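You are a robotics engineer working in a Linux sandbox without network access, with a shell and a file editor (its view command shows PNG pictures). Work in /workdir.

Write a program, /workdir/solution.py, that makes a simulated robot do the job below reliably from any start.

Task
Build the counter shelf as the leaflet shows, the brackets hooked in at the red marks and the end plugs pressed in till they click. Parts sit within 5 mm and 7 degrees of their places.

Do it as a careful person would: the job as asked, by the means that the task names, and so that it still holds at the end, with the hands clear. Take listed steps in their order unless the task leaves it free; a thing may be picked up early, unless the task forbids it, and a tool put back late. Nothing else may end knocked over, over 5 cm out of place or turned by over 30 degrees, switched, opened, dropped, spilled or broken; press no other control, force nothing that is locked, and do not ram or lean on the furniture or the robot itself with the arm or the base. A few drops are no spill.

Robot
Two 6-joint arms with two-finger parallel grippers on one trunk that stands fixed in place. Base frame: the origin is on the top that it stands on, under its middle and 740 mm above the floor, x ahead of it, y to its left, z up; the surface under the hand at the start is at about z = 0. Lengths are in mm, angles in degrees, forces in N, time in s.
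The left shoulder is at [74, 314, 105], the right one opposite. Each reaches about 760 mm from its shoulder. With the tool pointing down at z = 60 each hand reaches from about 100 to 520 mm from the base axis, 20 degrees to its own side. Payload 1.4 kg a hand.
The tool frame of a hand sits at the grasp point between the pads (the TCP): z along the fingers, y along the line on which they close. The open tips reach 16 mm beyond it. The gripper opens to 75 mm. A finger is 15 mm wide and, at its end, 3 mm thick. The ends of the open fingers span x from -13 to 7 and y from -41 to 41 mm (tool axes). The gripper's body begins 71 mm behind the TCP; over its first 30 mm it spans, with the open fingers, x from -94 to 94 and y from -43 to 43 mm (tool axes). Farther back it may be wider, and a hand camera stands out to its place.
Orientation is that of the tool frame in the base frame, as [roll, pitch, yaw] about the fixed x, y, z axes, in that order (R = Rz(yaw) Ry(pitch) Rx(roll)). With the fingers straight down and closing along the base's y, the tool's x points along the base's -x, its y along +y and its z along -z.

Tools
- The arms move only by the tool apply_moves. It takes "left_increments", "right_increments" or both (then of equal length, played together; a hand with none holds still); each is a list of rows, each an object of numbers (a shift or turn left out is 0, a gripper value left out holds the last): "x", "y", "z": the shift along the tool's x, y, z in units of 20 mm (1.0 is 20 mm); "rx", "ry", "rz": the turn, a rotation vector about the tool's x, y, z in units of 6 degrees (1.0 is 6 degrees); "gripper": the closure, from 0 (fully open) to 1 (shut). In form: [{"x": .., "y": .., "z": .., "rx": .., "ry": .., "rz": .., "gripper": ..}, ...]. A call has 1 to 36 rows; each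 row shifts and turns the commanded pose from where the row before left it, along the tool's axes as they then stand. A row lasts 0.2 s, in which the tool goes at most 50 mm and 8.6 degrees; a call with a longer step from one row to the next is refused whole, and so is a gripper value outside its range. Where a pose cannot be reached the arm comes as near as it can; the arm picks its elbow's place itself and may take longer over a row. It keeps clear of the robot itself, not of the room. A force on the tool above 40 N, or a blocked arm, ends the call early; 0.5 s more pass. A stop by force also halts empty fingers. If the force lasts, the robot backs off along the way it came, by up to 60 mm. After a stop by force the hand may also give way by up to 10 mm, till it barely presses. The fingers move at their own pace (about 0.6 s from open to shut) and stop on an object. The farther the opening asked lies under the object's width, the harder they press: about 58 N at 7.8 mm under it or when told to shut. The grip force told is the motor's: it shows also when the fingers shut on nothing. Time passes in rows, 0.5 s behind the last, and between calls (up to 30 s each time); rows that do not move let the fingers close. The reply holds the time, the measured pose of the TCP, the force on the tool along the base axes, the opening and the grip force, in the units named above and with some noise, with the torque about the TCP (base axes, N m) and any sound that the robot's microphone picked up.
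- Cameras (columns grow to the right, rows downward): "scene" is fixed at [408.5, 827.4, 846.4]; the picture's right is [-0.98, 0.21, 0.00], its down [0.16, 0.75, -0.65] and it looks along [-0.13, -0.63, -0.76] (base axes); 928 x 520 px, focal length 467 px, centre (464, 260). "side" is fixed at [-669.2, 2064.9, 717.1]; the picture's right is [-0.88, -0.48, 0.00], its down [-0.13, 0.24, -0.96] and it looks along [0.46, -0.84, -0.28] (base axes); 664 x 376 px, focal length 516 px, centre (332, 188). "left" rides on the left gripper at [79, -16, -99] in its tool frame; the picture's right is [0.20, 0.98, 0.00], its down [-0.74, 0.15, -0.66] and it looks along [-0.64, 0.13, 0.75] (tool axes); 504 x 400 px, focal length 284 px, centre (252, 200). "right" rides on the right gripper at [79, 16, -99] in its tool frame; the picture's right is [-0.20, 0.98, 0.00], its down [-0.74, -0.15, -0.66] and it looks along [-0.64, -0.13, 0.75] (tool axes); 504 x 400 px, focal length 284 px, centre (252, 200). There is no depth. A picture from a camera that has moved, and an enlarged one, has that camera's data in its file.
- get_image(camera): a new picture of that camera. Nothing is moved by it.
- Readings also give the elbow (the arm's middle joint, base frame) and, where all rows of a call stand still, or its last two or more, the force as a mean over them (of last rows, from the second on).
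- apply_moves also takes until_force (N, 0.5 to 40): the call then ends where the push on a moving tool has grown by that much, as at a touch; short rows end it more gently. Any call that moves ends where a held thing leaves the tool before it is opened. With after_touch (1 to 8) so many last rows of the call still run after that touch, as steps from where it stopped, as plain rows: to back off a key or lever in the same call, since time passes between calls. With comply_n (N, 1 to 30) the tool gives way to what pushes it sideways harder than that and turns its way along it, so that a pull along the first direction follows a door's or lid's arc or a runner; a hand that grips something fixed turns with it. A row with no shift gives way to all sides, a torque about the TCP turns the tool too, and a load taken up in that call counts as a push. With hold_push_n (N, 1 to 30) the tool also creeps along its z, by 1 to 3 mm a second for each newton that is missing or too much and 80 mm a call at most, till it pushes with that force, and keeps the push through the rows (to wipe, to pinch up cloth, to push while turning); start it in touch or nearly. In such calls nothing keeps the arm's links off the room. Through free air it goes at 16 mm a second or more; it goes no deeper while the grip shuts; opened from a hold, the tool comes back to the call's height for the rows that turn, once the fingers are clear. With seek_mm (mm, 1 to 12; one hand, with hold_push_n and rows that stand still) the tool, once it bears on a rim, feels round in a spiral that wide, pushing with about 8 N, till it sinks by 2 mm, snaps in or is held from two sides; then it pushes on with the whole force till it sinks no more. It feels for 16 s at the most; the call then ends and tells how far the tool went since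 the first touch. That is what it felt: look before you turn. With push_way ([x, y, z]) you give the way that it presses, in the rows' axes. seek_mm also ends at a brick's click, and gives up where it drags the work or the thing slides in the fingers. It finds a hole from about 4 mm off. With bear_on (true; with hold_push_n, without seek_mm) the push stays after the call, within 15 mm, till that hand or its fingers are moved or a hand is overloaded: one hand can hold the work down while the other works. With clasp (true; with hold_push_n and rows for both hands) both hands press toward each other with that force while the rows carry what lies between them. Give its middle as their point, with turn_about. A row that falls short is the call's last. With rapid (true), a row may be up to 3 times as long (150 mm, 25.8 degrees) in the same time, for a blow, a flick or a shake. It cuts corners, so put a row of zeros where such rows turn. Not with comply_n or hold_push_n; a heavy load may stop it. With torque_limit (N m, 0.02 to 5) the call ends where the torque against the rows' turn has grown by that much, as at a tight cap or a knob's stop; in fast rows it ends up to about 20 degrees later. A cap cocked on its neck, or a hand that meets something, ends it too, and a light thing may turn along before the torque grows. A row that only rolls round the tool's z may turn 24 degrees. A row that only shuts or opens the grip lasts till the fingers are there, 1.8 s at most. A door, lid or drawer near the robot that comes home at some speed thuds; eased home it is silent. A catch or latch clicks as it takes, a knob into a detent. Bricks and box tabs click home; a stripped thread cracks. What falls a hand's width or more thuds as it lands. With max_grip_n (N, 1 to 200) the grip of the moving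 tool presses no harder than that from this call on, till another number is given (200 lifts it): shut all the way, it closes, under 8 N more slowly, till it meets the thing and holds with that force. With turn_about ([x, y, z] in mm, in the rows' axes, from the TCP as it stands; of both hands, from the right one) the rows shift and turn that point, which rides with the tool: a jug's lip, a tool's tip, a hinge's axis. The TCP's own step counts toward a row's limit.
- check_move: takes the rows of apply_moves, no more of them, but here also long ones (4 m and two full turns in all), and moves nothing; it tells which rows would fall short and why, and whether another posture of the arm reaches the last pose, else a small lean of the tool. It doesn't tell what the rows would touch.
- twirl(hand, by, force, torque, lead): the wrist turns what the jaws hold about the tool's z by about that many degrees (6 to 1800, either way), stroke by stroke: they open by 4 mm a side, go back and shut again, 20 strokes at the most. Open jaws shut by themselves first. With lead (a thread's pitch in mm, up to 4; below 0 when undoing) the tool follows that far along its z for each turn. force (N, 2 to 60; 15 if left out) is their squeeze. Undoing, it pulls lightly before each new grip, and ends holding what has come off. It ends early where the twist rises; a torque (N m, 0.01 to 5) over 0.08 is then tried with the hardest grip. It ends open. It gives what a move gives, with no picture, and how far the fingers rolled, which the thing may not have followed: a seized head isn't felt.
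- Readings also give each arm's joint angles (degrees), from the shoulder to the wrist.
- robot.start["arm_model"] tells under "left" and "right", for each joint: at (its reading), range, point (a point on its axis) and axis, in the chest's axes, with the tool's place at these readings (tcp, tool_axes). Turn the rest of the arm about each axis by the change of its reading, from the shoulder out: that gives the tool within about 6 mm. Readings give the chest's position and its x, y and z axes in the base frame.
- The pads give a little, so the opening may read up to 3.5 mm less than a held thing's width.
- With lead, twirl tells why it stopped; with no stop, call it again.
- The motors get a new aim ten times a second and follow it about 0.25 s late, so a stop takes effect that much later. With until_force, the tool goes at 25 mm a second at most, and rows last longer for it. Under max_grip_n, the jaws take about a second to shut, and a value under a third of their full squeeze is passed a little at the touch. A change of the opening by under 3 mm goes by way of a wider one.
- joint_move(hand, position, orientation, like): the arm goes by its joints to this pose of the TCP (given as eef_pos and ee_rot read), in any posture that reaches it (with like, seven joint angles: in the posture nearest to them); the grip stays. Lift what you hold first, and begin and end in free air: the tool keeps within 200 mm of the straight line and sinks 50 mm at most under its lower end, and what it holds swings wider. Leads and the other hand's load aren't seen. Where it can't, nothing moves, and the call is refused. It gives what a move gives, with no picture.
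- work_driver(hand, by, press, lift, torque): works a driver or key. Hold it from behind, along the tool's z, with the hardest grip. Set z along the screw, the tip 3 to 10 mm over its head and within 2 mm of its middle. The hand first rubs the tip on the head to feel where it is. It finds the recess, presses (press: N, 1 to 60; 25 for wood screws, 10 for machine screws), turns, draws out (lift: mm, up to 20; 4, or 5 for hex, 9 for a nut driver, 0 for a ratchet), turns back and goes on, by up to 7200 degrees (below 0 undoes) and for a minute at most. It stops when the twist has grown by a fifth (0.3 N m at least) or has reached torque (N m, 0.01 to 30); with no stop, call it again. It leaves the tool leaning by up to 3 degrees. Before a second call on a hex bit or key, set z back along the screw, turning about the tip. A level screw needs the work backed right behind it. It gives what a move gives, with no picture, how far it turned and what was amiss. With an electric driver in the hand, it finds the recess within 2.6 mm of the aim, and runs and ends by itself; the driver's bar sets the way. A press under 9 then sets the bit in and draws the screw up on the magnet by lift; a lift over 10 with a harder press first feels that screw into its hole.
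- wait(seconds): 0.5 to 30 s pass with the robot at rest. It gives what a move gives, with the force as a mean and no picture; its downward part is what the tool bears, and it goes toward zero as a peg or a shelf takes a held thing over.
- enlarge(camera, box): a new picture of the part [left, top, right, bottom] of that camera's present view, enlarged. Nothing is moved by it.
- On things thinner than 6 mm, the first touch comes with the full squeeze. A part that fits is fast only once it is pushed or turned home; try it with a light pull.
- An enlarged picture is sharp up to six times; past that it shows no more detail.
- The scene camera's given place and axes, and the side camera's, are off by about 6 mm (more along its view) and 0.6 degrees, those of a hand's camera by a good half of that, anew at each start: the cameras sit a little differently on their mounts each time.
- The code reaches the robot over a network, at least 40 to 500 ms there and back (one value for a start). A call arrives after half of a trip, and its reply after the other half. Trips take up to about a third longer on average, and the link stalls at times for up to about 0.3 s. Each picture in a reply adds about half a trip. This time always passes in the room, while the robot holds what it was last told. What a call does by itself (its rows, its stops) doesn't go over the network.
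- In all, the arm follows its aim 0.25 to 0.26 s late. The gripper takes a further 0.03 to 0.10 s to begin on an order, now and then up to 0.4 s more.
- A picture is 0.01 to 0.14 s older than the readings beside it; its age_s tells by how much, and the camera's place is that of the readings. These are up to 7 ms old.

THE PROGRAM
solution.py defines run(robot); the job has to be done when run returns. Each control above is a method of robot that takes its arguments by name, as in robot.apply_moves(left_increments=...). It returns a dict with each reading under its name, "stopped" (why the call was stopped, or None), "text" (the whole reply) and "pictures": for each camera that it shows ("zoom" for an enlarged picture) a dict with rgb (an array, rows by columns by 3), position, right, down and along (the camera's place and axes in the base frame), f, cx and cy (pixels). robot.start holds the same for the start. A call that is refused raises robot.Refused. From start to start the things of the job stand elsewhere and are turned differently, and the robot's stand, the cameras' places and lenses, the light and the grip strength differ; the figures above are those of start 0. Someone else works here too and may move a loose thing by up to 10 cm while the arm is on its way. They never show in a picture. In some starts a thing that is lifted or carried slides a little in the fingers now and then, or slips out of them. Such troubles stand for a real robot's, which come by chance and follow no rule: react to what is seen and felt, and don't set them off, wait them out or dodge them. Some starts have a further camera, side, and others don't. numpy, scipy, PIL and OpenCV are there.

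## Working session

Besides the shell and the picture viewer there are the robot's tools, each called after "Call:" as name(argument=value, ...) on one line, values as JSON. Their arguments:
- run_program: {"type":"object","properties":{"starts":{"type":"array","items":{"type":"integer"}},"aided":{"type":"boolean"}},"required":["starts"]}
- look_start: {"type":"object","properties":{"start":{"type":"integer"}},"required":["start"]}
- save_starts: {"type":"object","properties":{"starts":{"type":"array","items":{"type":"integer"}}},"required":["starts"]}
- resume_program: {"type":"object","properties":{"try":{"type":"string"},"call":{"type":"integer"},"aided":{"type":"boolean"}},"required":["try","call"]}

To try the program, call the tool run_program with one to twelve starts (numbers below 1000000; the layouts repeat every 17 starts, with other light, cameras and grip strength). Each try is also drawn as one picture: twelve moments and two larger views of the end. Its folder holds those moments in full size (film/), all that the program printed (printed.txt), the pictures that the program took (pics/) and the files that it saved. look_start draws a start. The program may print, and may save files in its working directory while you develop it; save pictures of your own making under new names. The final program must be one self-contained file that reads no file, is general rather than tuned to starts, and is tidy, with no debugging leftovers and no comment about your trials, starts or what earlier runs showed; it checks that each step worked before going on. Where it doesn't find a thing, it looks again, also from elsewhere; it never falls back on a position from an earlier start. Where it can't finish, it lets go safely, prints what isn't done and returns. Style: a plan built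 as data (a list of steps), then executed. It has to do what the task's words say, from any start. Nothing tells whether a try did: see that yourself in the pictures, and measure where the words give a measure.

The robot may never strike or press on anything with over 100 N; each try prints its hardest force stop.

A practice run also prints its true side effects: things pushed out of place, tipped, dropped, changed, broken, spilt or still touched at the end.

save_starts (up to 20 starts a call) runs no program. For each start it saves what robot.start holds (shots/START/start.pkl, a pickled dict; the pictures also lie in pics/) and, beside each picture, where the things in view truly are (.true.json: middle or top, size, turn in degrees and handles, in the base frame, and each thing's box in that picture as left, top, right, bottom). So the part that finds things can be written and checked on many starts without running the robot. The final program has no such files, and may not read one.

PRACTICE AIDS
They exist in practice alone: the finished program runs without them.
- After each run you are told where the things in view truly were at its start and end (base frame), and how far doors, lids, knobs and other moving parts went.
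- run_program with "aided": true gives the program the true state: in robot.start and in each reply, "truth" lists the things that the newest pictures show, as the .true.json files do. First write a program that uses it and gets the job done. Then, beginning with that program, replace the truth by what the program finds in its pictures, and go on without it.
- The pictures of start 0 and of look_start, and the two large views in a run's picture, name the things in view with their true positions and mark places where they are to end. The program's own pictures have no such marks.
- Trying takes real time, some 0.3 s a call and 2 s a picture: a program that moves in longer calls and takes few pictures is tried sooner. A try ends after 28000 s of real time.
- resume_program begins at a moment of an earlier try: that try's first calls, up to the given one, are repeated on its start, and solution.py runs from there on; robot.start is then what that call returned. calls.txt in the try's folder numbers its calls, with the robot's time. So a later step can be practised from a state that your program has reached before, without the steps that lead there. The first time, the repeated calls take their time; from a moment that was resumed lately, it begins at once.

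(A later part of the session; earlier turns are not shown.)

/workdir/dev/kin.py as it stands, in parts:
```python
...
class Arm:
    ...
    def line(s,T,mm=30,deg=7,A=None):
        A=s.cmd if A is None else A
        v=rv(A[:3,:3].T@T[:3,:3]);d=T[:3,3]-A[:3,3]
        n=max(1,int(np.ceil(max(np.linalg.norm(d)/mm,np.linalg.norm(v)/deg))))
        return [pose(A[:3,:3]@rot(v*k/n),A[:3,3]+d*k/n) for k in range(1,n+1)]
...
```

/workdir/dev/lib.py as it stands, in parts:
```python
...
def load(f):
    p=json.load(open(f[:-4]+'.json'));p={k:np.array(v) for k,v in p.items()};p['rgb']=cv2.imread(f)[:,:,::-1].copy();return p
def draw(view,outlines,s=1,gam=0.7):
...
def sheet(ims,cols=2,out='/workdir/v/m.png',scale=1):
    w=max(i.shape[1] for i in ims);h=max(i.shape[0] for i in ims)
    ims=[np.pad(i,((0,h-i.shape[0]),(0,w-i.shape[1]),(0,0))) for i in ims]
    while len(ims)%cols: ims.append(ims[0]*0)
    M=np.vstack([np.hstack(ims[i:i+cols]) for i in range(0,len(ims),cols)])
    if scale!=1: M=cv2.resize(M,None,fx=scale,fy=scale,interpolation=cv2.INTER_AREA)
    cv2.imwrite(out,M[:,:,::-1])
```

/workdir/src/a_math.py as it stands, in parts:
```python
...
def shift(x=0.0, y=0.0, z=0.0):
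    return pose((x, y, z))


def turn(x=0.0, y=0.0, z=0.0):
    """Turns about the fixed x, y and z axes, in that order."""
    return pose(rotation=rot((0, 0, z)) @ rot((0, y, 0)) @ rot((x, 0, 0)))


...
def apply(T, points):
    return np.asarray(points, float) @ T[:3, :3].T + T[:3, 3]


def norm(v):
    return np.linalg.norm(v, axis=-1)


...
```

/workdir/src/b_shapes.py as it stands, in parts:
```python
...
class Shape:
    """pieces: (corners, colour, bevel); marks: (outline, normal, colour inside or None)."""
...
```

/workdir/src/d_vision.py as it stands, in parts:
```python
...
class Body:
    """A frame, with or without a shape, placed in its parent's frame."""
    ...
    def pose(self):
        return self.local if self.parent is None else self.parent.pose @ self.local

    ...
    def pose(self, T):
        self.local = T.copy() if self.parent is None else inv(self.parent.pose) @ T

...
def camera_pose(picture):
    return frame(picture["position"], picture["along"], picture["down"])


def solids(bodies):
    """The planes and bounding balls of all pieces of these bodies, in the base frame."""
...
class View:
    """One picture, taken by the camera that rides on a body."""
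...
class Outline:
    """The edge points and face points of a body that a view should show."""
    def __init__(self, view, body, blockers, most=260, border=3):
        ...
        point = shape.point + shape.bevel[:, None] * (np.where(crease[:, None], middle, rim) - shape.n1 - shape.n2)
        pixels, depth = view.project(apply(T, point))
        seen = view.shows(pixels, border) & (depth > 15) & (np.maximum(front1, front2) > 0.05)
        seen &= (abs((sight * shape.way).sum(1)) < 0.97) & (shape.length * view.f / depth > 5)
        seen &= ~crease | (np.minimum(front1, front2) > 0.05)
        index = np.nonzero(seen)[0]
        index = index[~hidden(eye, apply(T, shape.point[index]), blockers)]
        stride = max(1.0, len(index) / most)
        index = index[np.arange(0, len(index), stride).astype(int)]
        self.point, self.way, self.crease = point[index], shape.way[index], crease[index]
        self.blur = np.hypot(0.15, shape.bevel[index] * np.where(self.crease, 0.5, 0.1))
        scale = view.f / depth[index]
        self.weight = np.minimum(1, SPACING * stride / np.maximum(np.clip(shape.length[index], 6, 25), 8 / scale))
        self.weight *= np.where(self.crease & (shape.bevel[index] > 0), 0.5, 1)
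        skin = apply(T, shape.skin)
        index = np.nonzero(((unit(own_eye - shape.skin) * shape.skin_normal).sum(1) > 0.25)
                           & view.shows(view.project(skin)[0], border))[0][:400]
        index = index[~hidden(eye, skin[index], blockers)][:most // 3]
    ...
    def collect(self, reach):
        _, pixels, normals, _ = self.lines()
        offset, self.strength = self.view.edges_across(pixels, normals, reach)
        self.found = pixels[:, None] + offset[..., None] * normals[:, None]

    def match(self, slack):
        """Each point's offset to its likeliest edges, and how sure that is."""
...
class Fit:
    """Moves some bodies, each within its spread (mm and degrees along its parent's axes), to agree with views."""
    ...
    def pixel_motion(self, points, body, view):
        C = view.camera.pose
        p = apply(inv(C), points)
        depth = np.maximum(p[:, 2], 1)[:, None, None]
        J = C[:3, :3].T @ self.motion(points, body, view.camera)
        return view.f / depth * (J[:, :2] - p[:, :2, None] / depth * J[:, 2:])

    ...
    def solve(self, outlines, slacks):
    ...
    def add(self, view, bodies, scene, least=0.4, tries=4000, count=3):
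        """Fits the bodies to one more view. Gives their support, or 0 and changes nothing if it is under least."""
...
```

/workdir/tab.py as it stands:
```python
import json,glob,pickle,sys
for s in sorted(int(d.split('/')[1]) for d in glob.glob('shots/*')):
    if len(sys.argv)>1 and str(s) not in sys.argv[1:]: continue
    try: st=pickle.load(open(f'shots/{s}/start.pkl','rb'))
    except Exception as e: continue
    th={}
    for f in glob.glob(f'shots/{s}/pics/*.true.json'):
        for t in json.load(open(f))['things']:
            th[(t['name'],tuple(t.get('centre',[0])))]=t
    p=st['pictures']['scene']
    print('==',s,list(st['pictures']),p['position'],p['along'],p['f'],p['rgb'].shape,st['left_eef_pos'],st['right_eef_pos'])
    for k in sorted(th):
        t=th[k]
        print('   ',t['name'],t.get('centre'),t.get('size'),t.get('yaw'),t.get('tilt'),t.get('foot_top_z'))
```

View /workdir/start0/pics/000_scene.png

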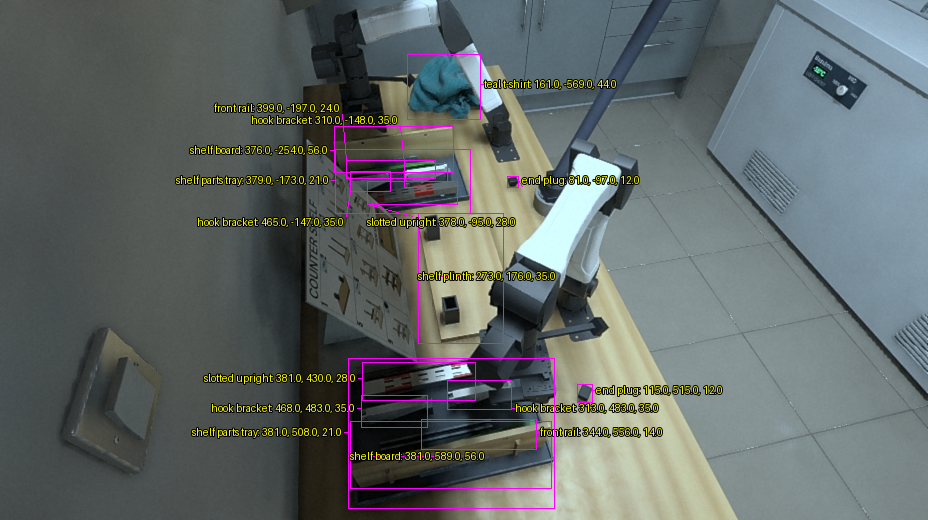

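```bash
cd /workdir && sed -i 's/index\[np.arange(0, len(index), stride).astype(int)\]/index[np.arange(0, len(index) - 0.5, stride).astype(int)]/' src/d_vision.py && python3 dev/t1.py; ls runs/005_start7/pics | head -80; python3 tab.py 7
```

```text
0.6072475910186768 {'upright': (1960, (1, 10, 4)), 'bracket': (677, (10, 10, 4)), 'plinth': (2284, (3, 10, 4)), 'board': (1512, (3, 10, 4)), 'rail': (832, (3, 14, 4)), 'plug': (280, (2, 10, 4)), 'trayR': (5982, (17, 10, 4)), 'trayL': (5982, (17, 10, 4))}
0.7571510076522827 0.8099599084613865 [ 1.23 -6.03 -2.22  0.42  0.72 -0.75] 0.18003129959106445 0.19966363906860352 [('upright', 0.91), ('bracket', 0.7), ('bracket', 0.88), ('board', 0.92), ('rail', 0.81)]
0.7531368136405945 0.8728654611229594 [-0.68 -4.56 -2.61  0.28 -0.13 -0.02] 0.1823132038116455 0.19007587432861328 [('plinth', 0.87), ('upright', 0.95), ('bracket', 0.8), ('bracket', 0.72), ('rail', 0.98)]
0.809096097946167 0.7827695441453094 [-1.41  0.01  3.16  0.06 -0.03 -0.05] 0.14421653747558594 0.08578348159790039 [('plinth', 0.66), ('upright', 0.9), ('bracket', 0.75)]
0.7510828375816345 0.6970454171797804 [-2.37  2.78  6.31 -0.05  0.02 -0.17] 0.12917709350585938 0.1057119369506836 [('bracket', 0.83), ('board', 0.64), ('rail', 0.82)]
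000_left.json
000_left.png
000_right.json
000_right.png
000_scene.json
000_scene.png
000_side.json
000_side.png
009_scene.json
009_scene.png
010_side.json
010_side.png
011_zoom.json
011_zoom.png
012_zoom.json
012_zoom.png
013_zoom.json
013_zoom.png
014_zoom.json
014_zoom.png
015_zoom.json
015_zoom.png
016_zoom.json
016_zoom.png
017_zoom.json
017_zoom.png
018_zoom.json
018_zoom.png
019_zoom.json
019_zoom.png
020_zoom.json
020_zoom.png
021_zoom.json
021_zoom.png
022_zoom.json
022_zoom.png
023_zoom.json
023_zoom.png
024_zoom.json
024_zoom.png
025_zoom.json
025_zoom.png
026_zoom.json
026_zoom.png
028_zoom.json
028_zoom.png
029_zoom.json
029_zoom.png
030_zoom.json
030_zoom.png
031_zoom.json
031_zoom.png
== 7 ['scene', 'right', 'left', 'side'] [-76.2 563.6 899.8] [ 0.3857 -0.443  -0.8093] 578.0 (520, 928, 3) [398.2, 292.0, 117.9] [399.3, -292.3, 122.6]
    counter shelf leaflet [512.0, 70.0, 133.0] [420.0, 193.0, 265.0] -90.0 0 [0.0, 265.0]
    end plug [147.0, 396.0, 12.0] [26.0, 20.0, 24.0] 160.0 0 [0.0, 24.0]
    end plug [244.0, -308.0, 20.0] [26.0, 20.0, 24.0] -90.0 0 [8.0, 32.0]
    front rail [399.0, -304.0, 24.0] [240.0, 12.0, 28.0] 0.0 0 [10.0, 38.0]
    front rail [401.0, 433.0, 24.0] [240.0, 12.0, 28.0] 0.0 0 [10.0, 38.0]
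    hook bracket [313.0, 383.0, 35.0] [14.0, 115.0, 54.0] -90.0 0 [8.0, 62.0]
    hook bracket [353.0, -127.0, 7.0] [14.0, 115.0, 54.0] -30.0 90 [0.0, 14.0]
    hook bracket [466.0, -254.0, 35.0] [14.0, 115.0, 54.0] -90.0 0 [8.0, 62.0]
    hook bracket [468.0, 383.0, 35.0] [14.0, 115.0, 54.0] -90.0 0 [8.0, 62.0]
    shelf board [379.0, -361.0, 56.0] [320.0, 96.0, 16.0] 0.0 90 [8.0, 104.0]
    shelf board [381.0, 490.0, 56.0] [320.0, 96.0, 16.0] -180.0 90 [8.0, 104.0]
    shelf parts tray [379.0, -279.0, 21.0] [220.0, 340.0, 41.0] -90.0 0 [0.0, 41.0]
    shelf parts tray [381.0, 408.0, 21.0] [220.0, 340.0, 41.0] -90.0 0 [0.0, 41.0]
    shelf plinth [296.0, 70.0, 35.0] [340.0, 170.0, 69.0] -90.0 0 [0.0, 69.0]
    slotted upright [379.0, -201.0, 28.0] [26.0, 20.0, 280.0] -90.0 90 [18.0, 38.0]
    slotted upright [381.0, 330.0, 28.0] [26.0, 20.0, 280.0] -90.0 90 [18.0, 38.0]
```

View /workdir/v/m.png

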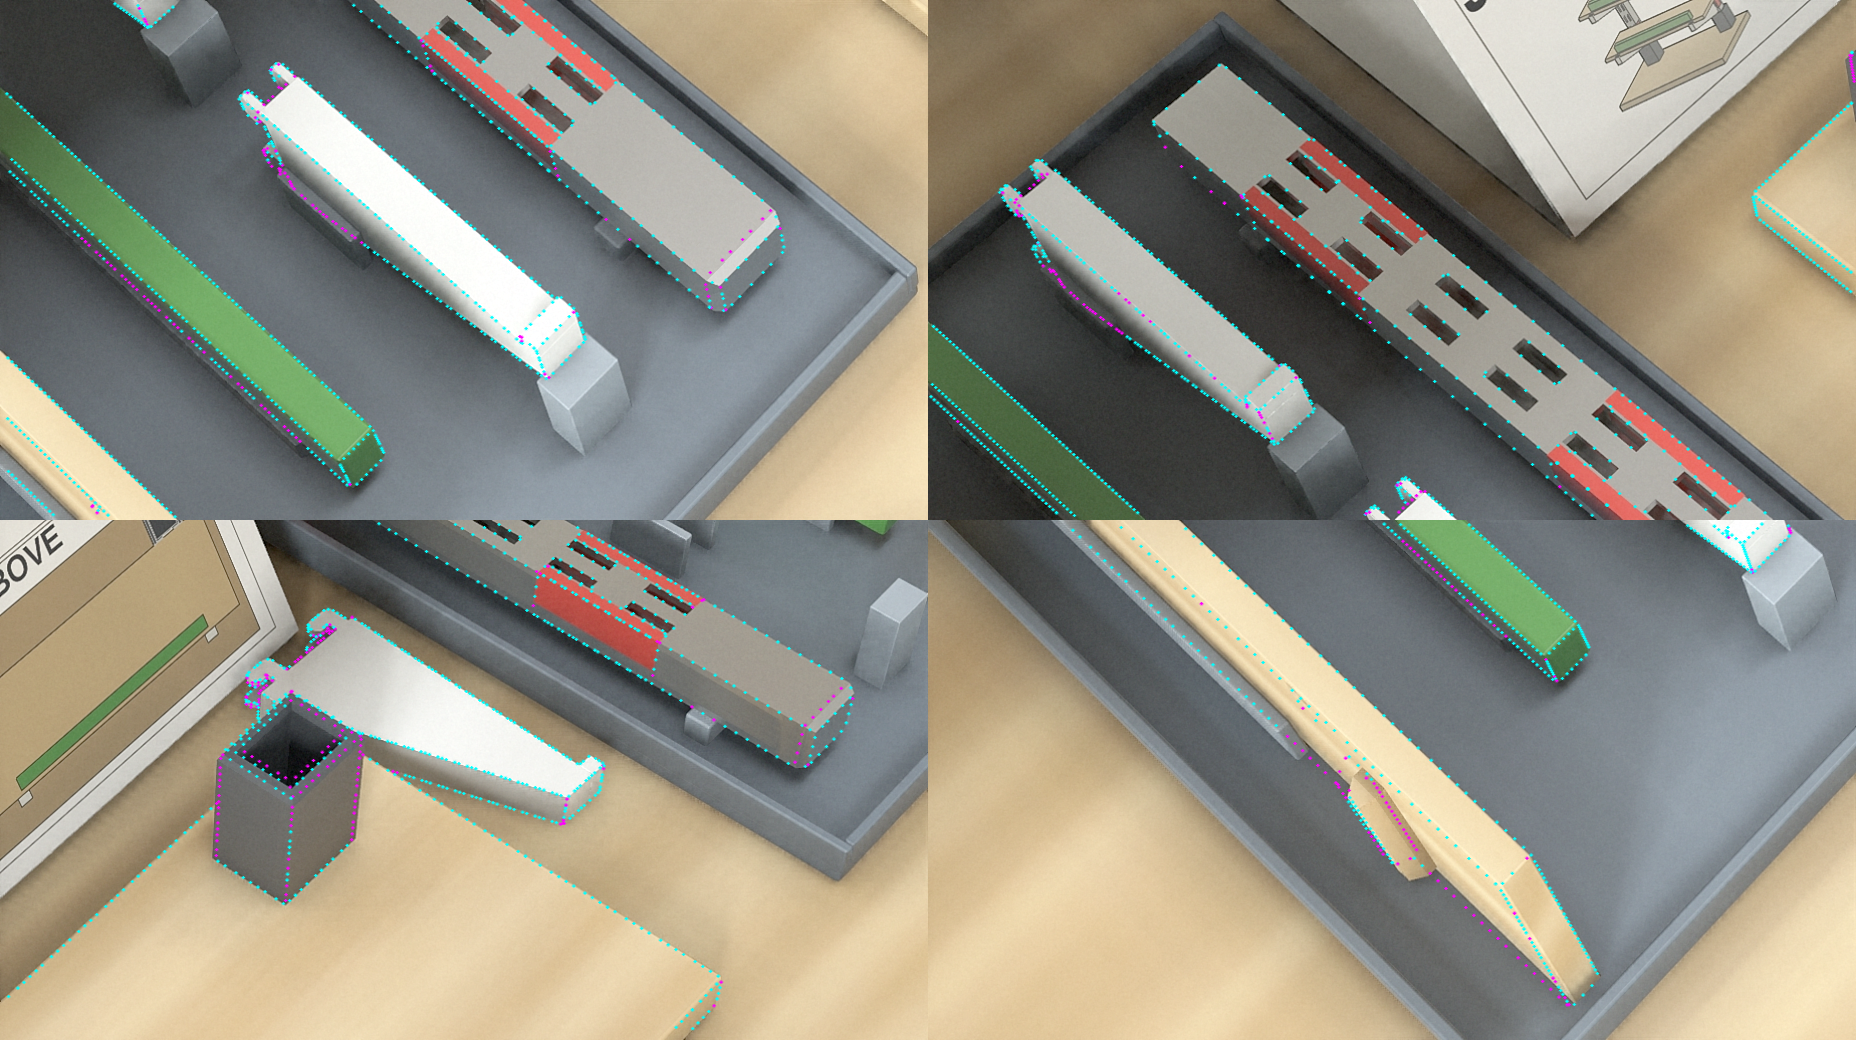

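```bash
cd /workdir && ls -l --time-style=full-iso runs/005_start3/pics | awk '{print $7,$9}' | sed -n '2p;12p;20p;40p;$p'; ls -l --time-style=full-iso runs/005_start7/pics | awk '{print $7,$9}' | sed -n '2p;12p;20p;40p;$p'; ls -l --time-style=full-iso runs/005_start3 runs/005_start7; for d in runs/*; do echo $d $(ls $d/pics 2>/dev/null | grep -c png) $(ls $d); done; python3 tab.py 3 9
```

```text
00:00:00.000000000 000_left.json
00:00:00.000000000 010_side.json
00:00:00.000000000 014_zoom.json
00:00:00.000000000 024_zoom.json
00:00:00.000000000 028_zoom.png
00:00:00.000000000 000_left.json
00:00:00.000000000 010_side.json
00:00:00.000000000 014_zoom.json
00:00:00.000000000 024_zoom.json
00:00:00.000000000 031_zoom.png
runs/005_start3:
total 1140
-rw-r--r-- 1 agent agent     484 1970-01-01 00:00:00.000000000 +0000 calls.txt
drwxr-xr-x 2 agent agent    4096 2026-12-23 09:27:41.056247064 +0000 film
-rw-r--r-- 1 agent agent 1140507 1970-01-01 00:00:00.000000000 +0000 film.png
drwxr-xr-x 2 agent agent    4096 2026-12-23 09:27:33.618060820 +0000 pics
-rw-r--r-- 1 agent agent     970 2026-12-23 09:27:33.632246793 +0000 printed.txt
-rw-r--r-- 1 agent agent    1317 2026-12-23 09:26:59.654586074 +0000 solution.py
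-rw-r--r-- 1 agent agent    1672 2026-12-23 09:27:15.543612597 +0000 truth.json

runs/005_start7:
total 1064
-rw-r--r-- 1 agent agent     520 1970-01-01 00:00:00.000000000 +0000 calls.txt
drwxr-xr-x 2 agent agent    4096 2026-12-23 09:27:44.396247186 +0000 film
-rw-r--r-- 1 agent agent 1064754 1970-01-01 00:00:00.000000000 +0000 film.png
drwxr-xr-x 2 agent agent    4096 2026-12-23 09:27:37.064470425 +0000 pics
-rw-r--r-- 1 agent agent    1011 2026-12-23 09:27:37.076246919 +0000 printed.txt
-rw-r--r-- 1 agent agent    1317 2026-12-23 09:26:58.977296295 +0000 solution.py
-rw-r--r-- 1 agent agent    1808 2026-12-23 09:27:15.157352090 +0000 truth.json
runs/002_start1 4 pics
runs/003_start3 4 film film.png pics printed.txt solution.py
runs/004_start3 15 calls.txt film film.png pics printed.txt solution.py
runs/005_start3 24 calls.txt film film.png pics printed.txt solution.py truth.json
runs/005_start7 26 calls.txt film film.png pics printed.txt solution.py truth.json
runs/006_start9 17 calls.txt film film.png pics printed.txt solution.py truth.json
runs/007_start16 4 calls.txt film film.png pics printed.txt solution.py
runs/008_start16 4 calls.txt film film.png pics printed.txt solution.py
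runs/009_start16 4 calls.txt film film.png pics printed.txt solution.py
runs/010_start4 16 calls.txt film film.png o.json pics printed.txt solution.py
runs/011_start4 4 calls.txt film film.png pics printed.txt solution.py
runs/012_start16 12 calls.txt film film.png o.json pics printed.txt solution.py
runs/013_start16 10 calls.txt film film.png o.json pics printed.txt solution.py
== 3 ['scene', 'right', 'left', 'side'] [-227.7 -608.2  768.8] [ 0.5467  0.4793 -0.6866] 686.5 (520, 928, 3) [399.6, 291.4, 114.8] [400.6, -292.8, 122.2]
    counter shelf leaflet [511.0, 20.0, 133.0] [420.0, 193.0, 265.0] -90.0 0 [0.0, 265.0]
    end plug [246.0, 387.0, 20.0] [26.0, 20.0, 24.0] -90.0 0 [8.0, 32.0]
    end plug [276.0, -335.0, 20.0] [26.0, 20.0, 24.0] -22.0 0 [8.0, 32.0]
    front rail [354.0, -467.0, 6.0] [240.0, 12.0, 28.0] 171.0 90 [0.0, 12.0]
    front rail [401.0, 383.0, 24.0] [240.0, 12.0, 28.0] 0.0 0 [10.0, 38.0]
    hook bracket [313.0, 333.0, 35.0] [14.0, 115.0, 54.0] -90.0 0 [8.0, 62.0]
    hook bracket [316.0, -296.0, 35.0] [14.0, 115.0, 54.0] -92.0 0 [8.0, 62.0]
    hook bracket [449.0, -288.0, 32.0] [14.0, 115.0, 54.0] 82.0 5 [-1.0, 64.0]
    hook bracket [468.0, 333.0, 35.0] [14.0, 115.0, 54.0] -90.0 0 [8.0, 62.0]
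    shelf board [380.0, -405.0, 56.0] [320.0, 96.0, 16.0] -2.0 90 [8.0, 104.0]
    shelf board [381.0, 440.0, 56.0] [320.0, 96.0, 16.0] -180.0 90 [8.0, 104.0]
    shelf parts tray [381.0, 358.0, 21.0] [220.0, 340.0, 41.0] -90.0 0 [0.0, 41.0]
    shelf parts tray [383.0, -323.0, 21.0] [220.0, 340.0, 41.0] -92.0 0 [0.0, 41.0]
    shelf plinth [303.0, 22.0, 35.0] [340.0, 170.0, 69.0] -93.0 0 [0.0, 69.0]
    slotted upright [381.0, 280.0, 28.0] [26.0, 20.0, 280.0] -90.0 90 [18.0, 38.0]
    slotted upright [386.0, -245.0, 28.0] [26.0, 20.0, 280.0] -92.0 90 [18.0, 38.0]
== 9 ['scene', 'right', 'left', 'side'] [-221.7 -961.8  919. ] [ 0.4219  0.6902 -0.5879] 714.3 (520, 928, 3) [255.0, 477.6, 114.7] [399.9, -293.9, 122.8]
    end plug [148.0, -229.0, 12.0] [26.0, 20.0, 24.0] -107.0 0 [0.0, 24.0]
    end plug [238.0, 584.0, 12.0] [26.0, 20.0, 24.0] -25.0 0 [0.0, 24.0]
    front rail [378.0, -384.0, 6.0] [240.0, 12.0, 28.0] -161.0 90 [0.0, 12.0]
    front rail [401.0, 483.0, 24.0] [240.0, 12.0, 28.0] 0.0 0 [10.0, 38.0]
    hook bracket [313.0, -193.0, 35.0] [14.0, 115.0, 54.0] -90.0 0 [8.0, 62.0]
    hook bracket [313.0, 433.0, 35.0] [14.0, 115.0, 54.0] -90.0 0 [8.0, 62.0]
    hook bracket [468.0, -193.0, 35.0] [14.0, 115.0, 54.0] -90.0 0 [8.0, 62.0]
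    hook bracket [468.0, 433.0, 35.0] [14.0, 115.0, 54.0] -90.0 0 [8.0, 62.0]
    shelf board [381.0, -300.0, 56.0] [320.0, 96.0, 16.0] 0.0 90 [8.0, 104.0]
    shelf board [381.0, 540.0, 56.0] [320.0, 96.0, 16.0] -180.0 90 [8.0, 104.0]
    shelf parts tray [381.0, -218.0, 21.0] [220.0, 340.0, 41.0] -90.0 0 [0.0, 41.0]
    shelf parts tray [381.0, 458.0, 21.0] [220.0, 340.0, 41.0] -90.0 0 [0.0, 41.0]
    shelf plinth [294.0, 151.0, 35.0] [340.0, 170.0, 69.0] -91.0 0 [0.0, 69.0]
    slotted upright [381.0, -140.0, 28.0] [26.0, 20.0, 280.0] -90.0 90 [18.0, 38.0]
    slotted upright [381.0, 380.0, 28.0] [26.0, 20.0, 280.0] -90.0 90 [18.0, 38.0]
    teal t-shirt [161.0, -619.0, 44.0] None None None None
```

```bash
cd /workdir && python3 - <<'E'
import re
s=open('src/d_vision.py').read()
s=s.replace("self.point, self.way, self.crease = point[index], shape.way[index], crease[index]","self.index, self.point, self.way, self.crease = index, point[index], shape.way[index], crease[index]")
open('src/d_vision.py','w').write(s)
E
cat > dev/pfit.py <<'E'
exec(open('/workdir/dev/lib.py').read());exec(open('/workdir/dev/parts0.py').read())
import inspect
from scipy.spatial import cKDTree
FN={f.__name__:f for f in (upright,bracket,plinth,board,rail,plug,tray)}
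PF='/workdir/dev/params.json'
PAR={k:{n:p.default for n,p in inspect.signature(f).parameters.items() if n!='s'} for k,f in FN.items()}
if os.path.exists(PF):
    for k,v in json.load(open(PF)).items(): PAR[k].update({a:b for a,b in v.items() if a in PAR[k]})
def mk(k,par,**kw):
    P,M=FN[k](**par,**kw);return Shape(P,[(o,np.array(n,float),c) for o,n,c in M])
def shapes():
    S={k:mk(k,PAR[k]) for k in FN if k!='tray'};S['trayR']=mk('tray',PAR['tray']);S['trayL']=mk('tray',PAR['tray'],s=-1);return S
def bodies(truth,S):
    out=[]
    for t in truth:
        k=t['name'].split()[-1]
        if k=='tray': k='trayL' if t['centre'][1]>0 else 'trayR'
        if k not in S: continue
        R=turn(z=t['yaw']);tilt=t['tilt']
        if k=='upright': R=R@turn(x=-90)
        elif k=='board': R=R@turn(x=-90)
        elif k=='rail' and tilt>45: R=R@turn(x=90)
        elif k=='bracket' and tilt>45: R=turn(z=t['yaw']-90+27.2)@turn(y=90)
        elif k=='bracket': R=R@turn(x=tilt)
        b=Body(k,S[k],shift(*t['centre'])@R@shift(*-S[k].centre));b.odd=(k=='bracket' and 0<tilt<45) or (k=='rail' and tilt>45)
        out.append(b)
    return out
def derivs(k,S,names):
    base=S[k];kk='tray' if k.startswith('tray') else k;kw={'s':-1} if k=='trayL' else {}
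    D=np.zeros((len(base.point),3,len(names)))
    for j,n in enumerate(names):
        p=dict(PAR[kk]);p[n]+=0.01;sh=mk(kk,p,**kw)
        d,i=cKDTree(np.c_[sh.point,abs(sh.way)*3,sh.n1+sh.n2]).query(np.c_[base.point,abs(base.way)*3,base.n1+base.n2])
        dv=sh.point[i]-base.point;dv-=base.way*(dv*base.way).sum(1)[:,None]
        dv-=(sh.bevel[i]-base.bevel)[:,None]*(base.n1+base.n2)*0.3
        dv[norm(dv)>0.08]=0
        D[:,:,j]=dv/0.01
    return D
def pfit(sets,S,fixed,iters=3,slack=(1.5,.5,0)):
    """sets: list of (fit, views, B)"""
    for it in range(iters):
        names={k:[n for n in PAR[k] if n not in fixed.get(k,())] for k in FN}
        off={};n=0
        for k in FN: off[k]=n;n+=len(names[k])
        D={k:derivs(k,S,names['tray' if k.startswith('tray') else k]) for k in S}
        H=np.eye(n)/1.5**2;g=np.zeros(n)
        for fit,views,B in sets:
            for b in B: b.shape=S[b.name]
            bl=solids(B);O=[]
            for v in views:
                for b in B:
                    if b.odd: continue
                    o=Outline(v,b,bl,600)
                    if len(o.point)>5: o.collect(8);O.append(o)
            fit.outlines=[];fit.solve(O,(slack[it],slack[it]));fit.O=O
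            m=len(fit.state);I=np.zeros((m+n,m+n));I[:m,:m]=np.diag(fit.spread**-2.);p=np.zeros(m+n);p[:m]=-fit.state/fit.spread**2
            for o in O:
                pts,nor,offs,sure,spread=o.match(slack[it]);kk='tray' if o.body.name.startswith('tray') else o.body.name
                A=np.zeros((len(pts),m+n));A[:,:m]=np.einsum('ij,ijk->ik',nor,fit.pixel_motion(pts,o.body,o.view))
                C=o.view.camera.pose;pc=apply(inv(C),pts);J=C[:3,:3].T@o.body.pose[:3,:3]@D[o.body.name][o.index];dep=pc[:,2][:,None,None]
                A[:,m+off[kk]:m+off[kk]+len(names[kk])]=np.einsum('ij,ijk->ik',nor,o.view.f/dep*(J[:,:2]-pc[:,:2,None]/dep*J[:,2:]))
                W=A.T*(sure*o.weight/spread**2);I+=W@A;p+=W@offs
            K=np.linalg.solve(I[:m,:m],I[:m,m:]);H+=I[m:,m:]-I[m:,:m]@K;g+=p[m:]-K.T@p[:m]
        C=np.linalg.inv(H);x=C@g
        for k in FN:
            for j,nm in enumerate(names[k]): PAR[k][nm]+=x[off[k]+j]
        S.update(shapes())
    for k in FN: print(k,' '.join('%s=%.2f(%.2f)'%(nm,PAR[k][nm],C[off[k]+j,off[k]+j]**.5) for j,nm in enumerate(names[k])))
def scene_set(d,S,extra=()):
    B=bodies(json.load(open(d+'truth.json')),S);pics=[load(f) for f in sorted(glob.glob(d+'pics/*_zoom.png'))]
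    cams=[];views=[]
    for p in pics:
        C=camera_pose(p);c=[c for c in cams if np.allclose(c.local,C,atol=1e-3)]
        if not c: c=[Body('cam',None,C)];cams+=c
        v=View(p,c[0]);v.colour=v.colour.astype(np.float16);views.append(v)
    fit=Fit({**{c:(6,.6) for c in cams},**{b:(.4,.3) for b in B}});good=[]
    for v in views:
        bl=solids(B);vis=[b for b in B if not b.odd and not b.name.startswith('tray') and len(Outline(v,b,bl).point)>20]
        q=fit.add(v,vis,B,least=0.45) if vis else 0
        v.distance=None
        if q: good.append(v)
    print(d,len(views),len(good),fit.state[:6*len(cams)])
    return fit,good,B
if __name__=='__main__':
    S=shapes()
    sets=[scene_set('/workdir/runs/%s/'%d,S) for d in ('005_start7','005_start3','006_start9')]
    pfit(sets,S,dict(upright=('L','rb','pitch'),bracket=('pitch',),plinth=('X','bev'),board=('X','bev'),rail=('X','bev'),plug=('bev',)),4,(2.5,1.5,.7,0))
    json.dump(PAR,open(PF,'w'))
    ims=[draw(v,f.O) for f,V,B in sets for v in V];pickle.dump(ims,open('/tmp/ims.pkl','wb'));print(len(ims))
E
time python3 dev/pfit.py
```

```text
/workdir/runs/005_start7/ 20 20 [ 0.58 -9.46 -1.49  0.66  0.7  -0.76]
/workdir/runs/005_start3/ 18 16 [ 3.19 -4.21 -0.35 -0.03  0.64  0.44]
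/workdir/runs/006_start9/ 12 4 [-0.9  -6.79  2.   -0.83  0.11  0.16]
upright w=13.19(0.02) d=10.04(0.02) ch=3.06(0.07) cw=11.51(0.08) cd=8.47(0.09) s0=62.12(0.05) sl=17.91(0.03) si=3.31(0.02) so=7.72(0.02) ri=8.08(0.02) wall=2.40(1.50)
bracket w=6.72(0.01) L=106.05(0.08) H=48.03(0.16) tip=13.84(0.07) flat=11.82(0.48) lip=5.89(0.05) lh=6.01(0.06) ht=2.01(0.05) hn=7.89(0.08) hg=3.78(0.07) hd=9.49(0.05) hb=13.79(0.08) hi=4.28(0.03)
plinth Y=84.71(0.07) t=16.73(0.24) sx=120.24(0.07) sy=55.23(0.08) ow=18.57(0.04) od=15.35(0.04) iw=15.79(0.08) id=12.71(0.06) H=69.61(0.22) c=2.65(0.06) cz=3.84(0.13)
board Y=48.14(0.09) t=9.27(0.05) cx=106.01(0.12) cw=3.25(0.17) y0=-28.36(0.53) y1=30.58(0.69) ch=5.83(0.06) cc=1.93(0.24) hx=92.15(0.37) hy=-37.51(0.56) hr=3.46(0.38)
rail Y=6.07(0.03) H=20.06(0.09) px=89.02(0.32) pr=4.21(0.77) pl=8.60(0.82) pc=3.13(0.79) pt=2.80(0.75)
plug X=12.85(0.10) Y=9.80(0.06) H=13.95(0.19) sw=10.03(0.18) sd=6.20(0.09) L=10.26(0.67) c=1.89(0.79) cz=1.88(0.65)
tray X=110.00(1.50) Y=170.00(1.50) fl=8.00(1.50) rim=18.00(1.50) rt=4.00(1.50) bx=25.00(1.50) p0=-134.00(1.50) pl=12.00(1.50) pw=9.00(1.50) pz=41.00(1.50) f0=-52.00(1.50) flen=32.00(1.50) fi=8.00(1.50) fo=12.00(1.50) fz=30.00(1.50) rx=25.00(1.50) r0=-82.00(1.50) r1=122.00(1.50) ri=4.00(1.50) ro=8.00(1.50) rz=19.00(1.50) ux=78.00(1.50) u0=95.00(1.50) uw=5.00(1.50) ul=20.00(1.50) uz=18.00(1.50) b0=69.00(1.50) b1=73.00(1.50) b2=85.00(1.50) b3=89.00(1.50) bl=55.00(1.50) bz=38.00(1.50)
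40
real	1m20.296s
user	1m30.502s
sys	0m1.414s
```

```bash
cd /workdir && python3 -c "
import json
for d in ('005_start7','005_start3','006_start9'): print([t['name'] for t in json.load(open('runs/'+d+'/truth.json'))])
exec(open('dev/lib.py').read())
ims=pickle.load(open('/tmp/ims.pkl','rb'))
sheet(ims[:20],4,scale=0.5)
"; cat runs/005_start7/solution.py
```

```text
['shelf plinth', 'slotted upright', 'hook bracket', 'hook bracket', 'shelf board', 'front rail', 'slotted upright', 'hook bracket', 'hook bracket', 'shelf board', 'front rail', 'end plug', 'end plug']
['shelf plinth', 'slotted upright', 'hook bracket', 'hook bracket', 'shelf board', 'front rail', 'slotted upright', 'hook bracket', 'hook bracket', 'shelf board', 'end plug', 'end plug']
['shelf plinth', 'slotted upright', 'hook bracket', 'hook bracket', 'shelf board', 'front rail', 'slotted upright', 'hook bracket', 'hook bracket', 'shelf board', 'front rail', 'end plug', 'end plug', 'teal t-shirt']
import sys; sys.path.insert(0,'/workdir/dev')
from kin import *
import time,json
def run(robot):
    L=Arm(robot,'left');R=Arm(robot,'right')
    for A in (L,R):
        T=A.cmd.copy();T[2,3]=165;A.play(A.line(T))
        q=ik(A.h,A.cmd)
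        A.play(A.jline(fk(A.h,[q[0],-50,40,80,0,0])));A.show('away')
    r=robot.get_image(camera='scene');p=r['pictures']['scene']
    truth=r['truth']; json.dump(truth,open('truth.json','w'))
    if isinstance(truth,dict): print(list(truth)); truth=truth['things']
    robot.get_image(camera='side')
    k=2
    for t in truth:
        if 'leaflet' in t['name'] or 'shirt' in t['name'] or 'tray' in t['name']: continue
        c=np.array(t['centre']);pts=[c]
        a=np.radians(t['yaw'])
        if 'plinth' in t['name']: pts=[c+Rz(t['yaw'])@[s*120,55,0] for s in (-1,1)]
        elif 'upright' in t['name']: pts=[c+[s*75,0,0] for s in (-1,1)]
        elif 'board' in t['name'] or 'rail' in t['name']: pts=[c+Rz(t['yaw'])@[s*90,0,0] for s in (-1,1)]
        for c in pts:
            d=c-p['position'];u=p['cx']+p['f']*(d@p['right'])/(d@p['along']);v=p['cy']+p['f']*(d@p['down'])/(d@p['along'])
            u=np.clip(u,78,850);v=np.clip(v,44,476)
            r=robot.enlarge(camera='scene',box=[int(u-77),int(v-43),int(u+77),int(v+43)])
            k+=1;print(k,t['name'],c)
```

View /workdir/v/m.png

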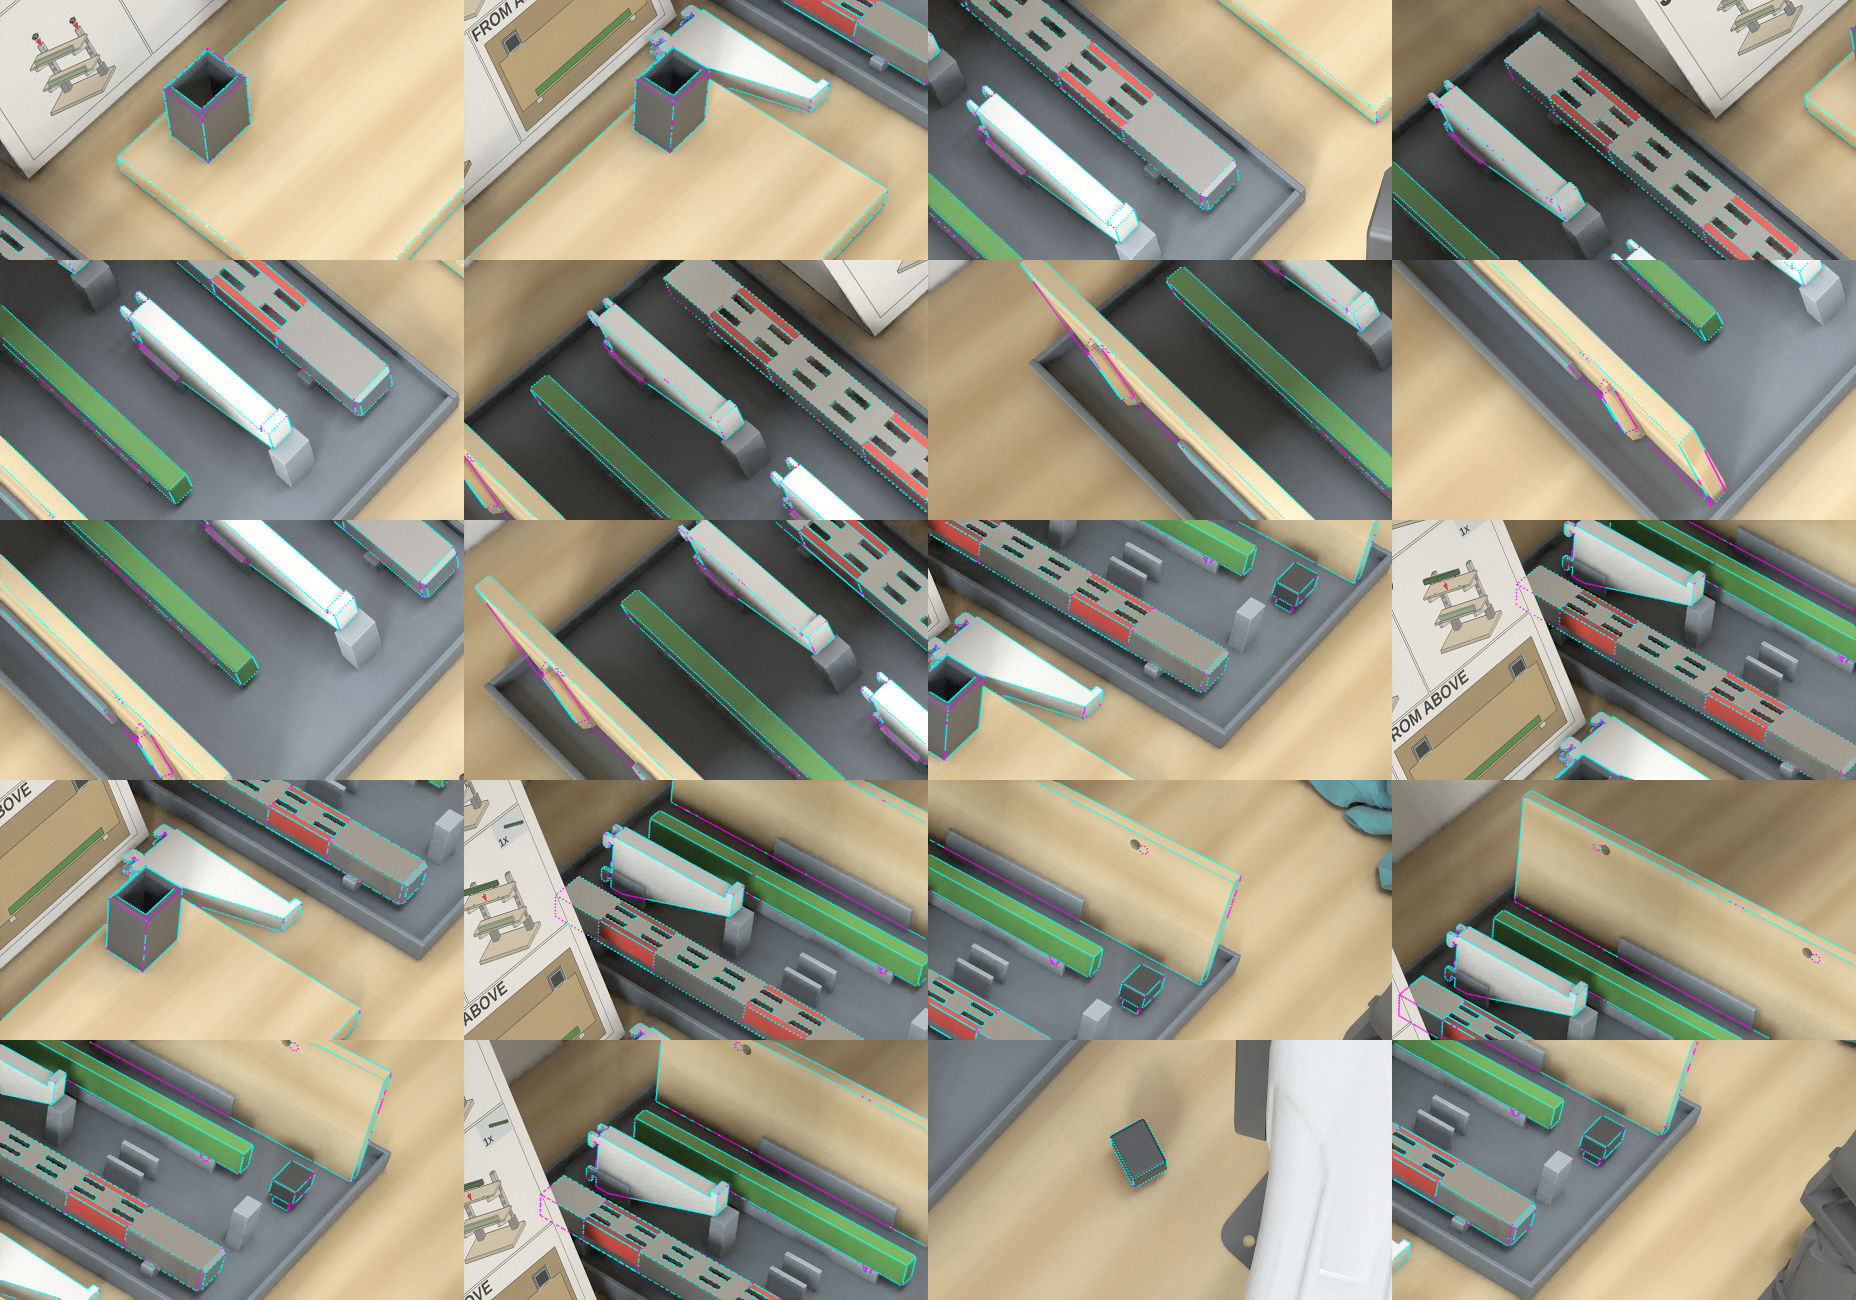

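```bash
cd /workdir && python3 - <<'E'
import json,glob,pickle
import numpy as np,cv2
W=[]
for s in range(17):
    th={}
    for f in glob.glob(f'shots/{s}/pics/*.true.json'):
        for t in json.load(open(f))['things']: th[(t['name'],tuple(t.get('centre',[0])))]=t
    json.dump(list(th.values()),open(f'shots/truth{s}.json','w')) if th else None
    im=np.full((330,640,3),255,np.uint8);k=0.42
    P=lambda x,y:(int(320-(y-50)*k),int(300-x*k))
    for t in th.values():
        if not t.get('size'): continue
        n=t['name'].split()[-1];a,b,c=t['size'];yaw=t['yaw']
        if n=='upright': b=c
        if n=='board': b=c
        if n=='rail' and t['tilt']>45: b=c
        if n=='bracket' and t['tilt']>45: a=c;yaw+=27.2-90
        R=np.array([[np.cos(np.radians(yaw)),-np.sin(np.radians(yaw))],[np.sin(np.radians(yaw)),np.cos(np.radians(yaw))]])
        pts=np.array([P(*(R@[i*a/2,j*b/2]+t['centre'][:2])) for i,j in((-1,-1),(1,-1),(1,1),(-1,1))])
        col={'rail':(0,160,0),'bracket':(200,0,0),'plug':(0,0,255),'plinth':(0,100,200),'board':(0,140,200)}.get(n,(120,120,120))
        cv2.polylines(im,[pts],True,col,2 if t['tilt']>45 and n in('rail','bracket') else 1)
        if n=='plinth':
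            for i in(-1,1): cv2.circle(im,P(*(R@[i*120,55]+t['centre'][:2])),6,col,-1)
        if n=='bracket': cv2.circle(im,P(*(R@[0,b/2]+t['centre'][:2])),3,col,-1)
    for y in(-300,300): cv2.circle(im,P(60,y),18,(0,0,0),1)
    cv2.circle(im,P(10,0),19,(0,0,0),1);cv2.line(im,P(620,-800),P(620,800),(0,0,0));cv2.putText(im,str(s),(5,25),0,.9,(0,0,0),2)
    W.append(im)
W.append(W[0]*0)
cv2.imwrite('v/layouts.png',np.vstack([np.hstack(W[i:i+3]) for i in range(0,18,3)]))
E
sed -i "s/glob.glob('shots\/\*')/glob.glob('shots\/[0-9]*')/" tab.py
```

```text
(no output)
```

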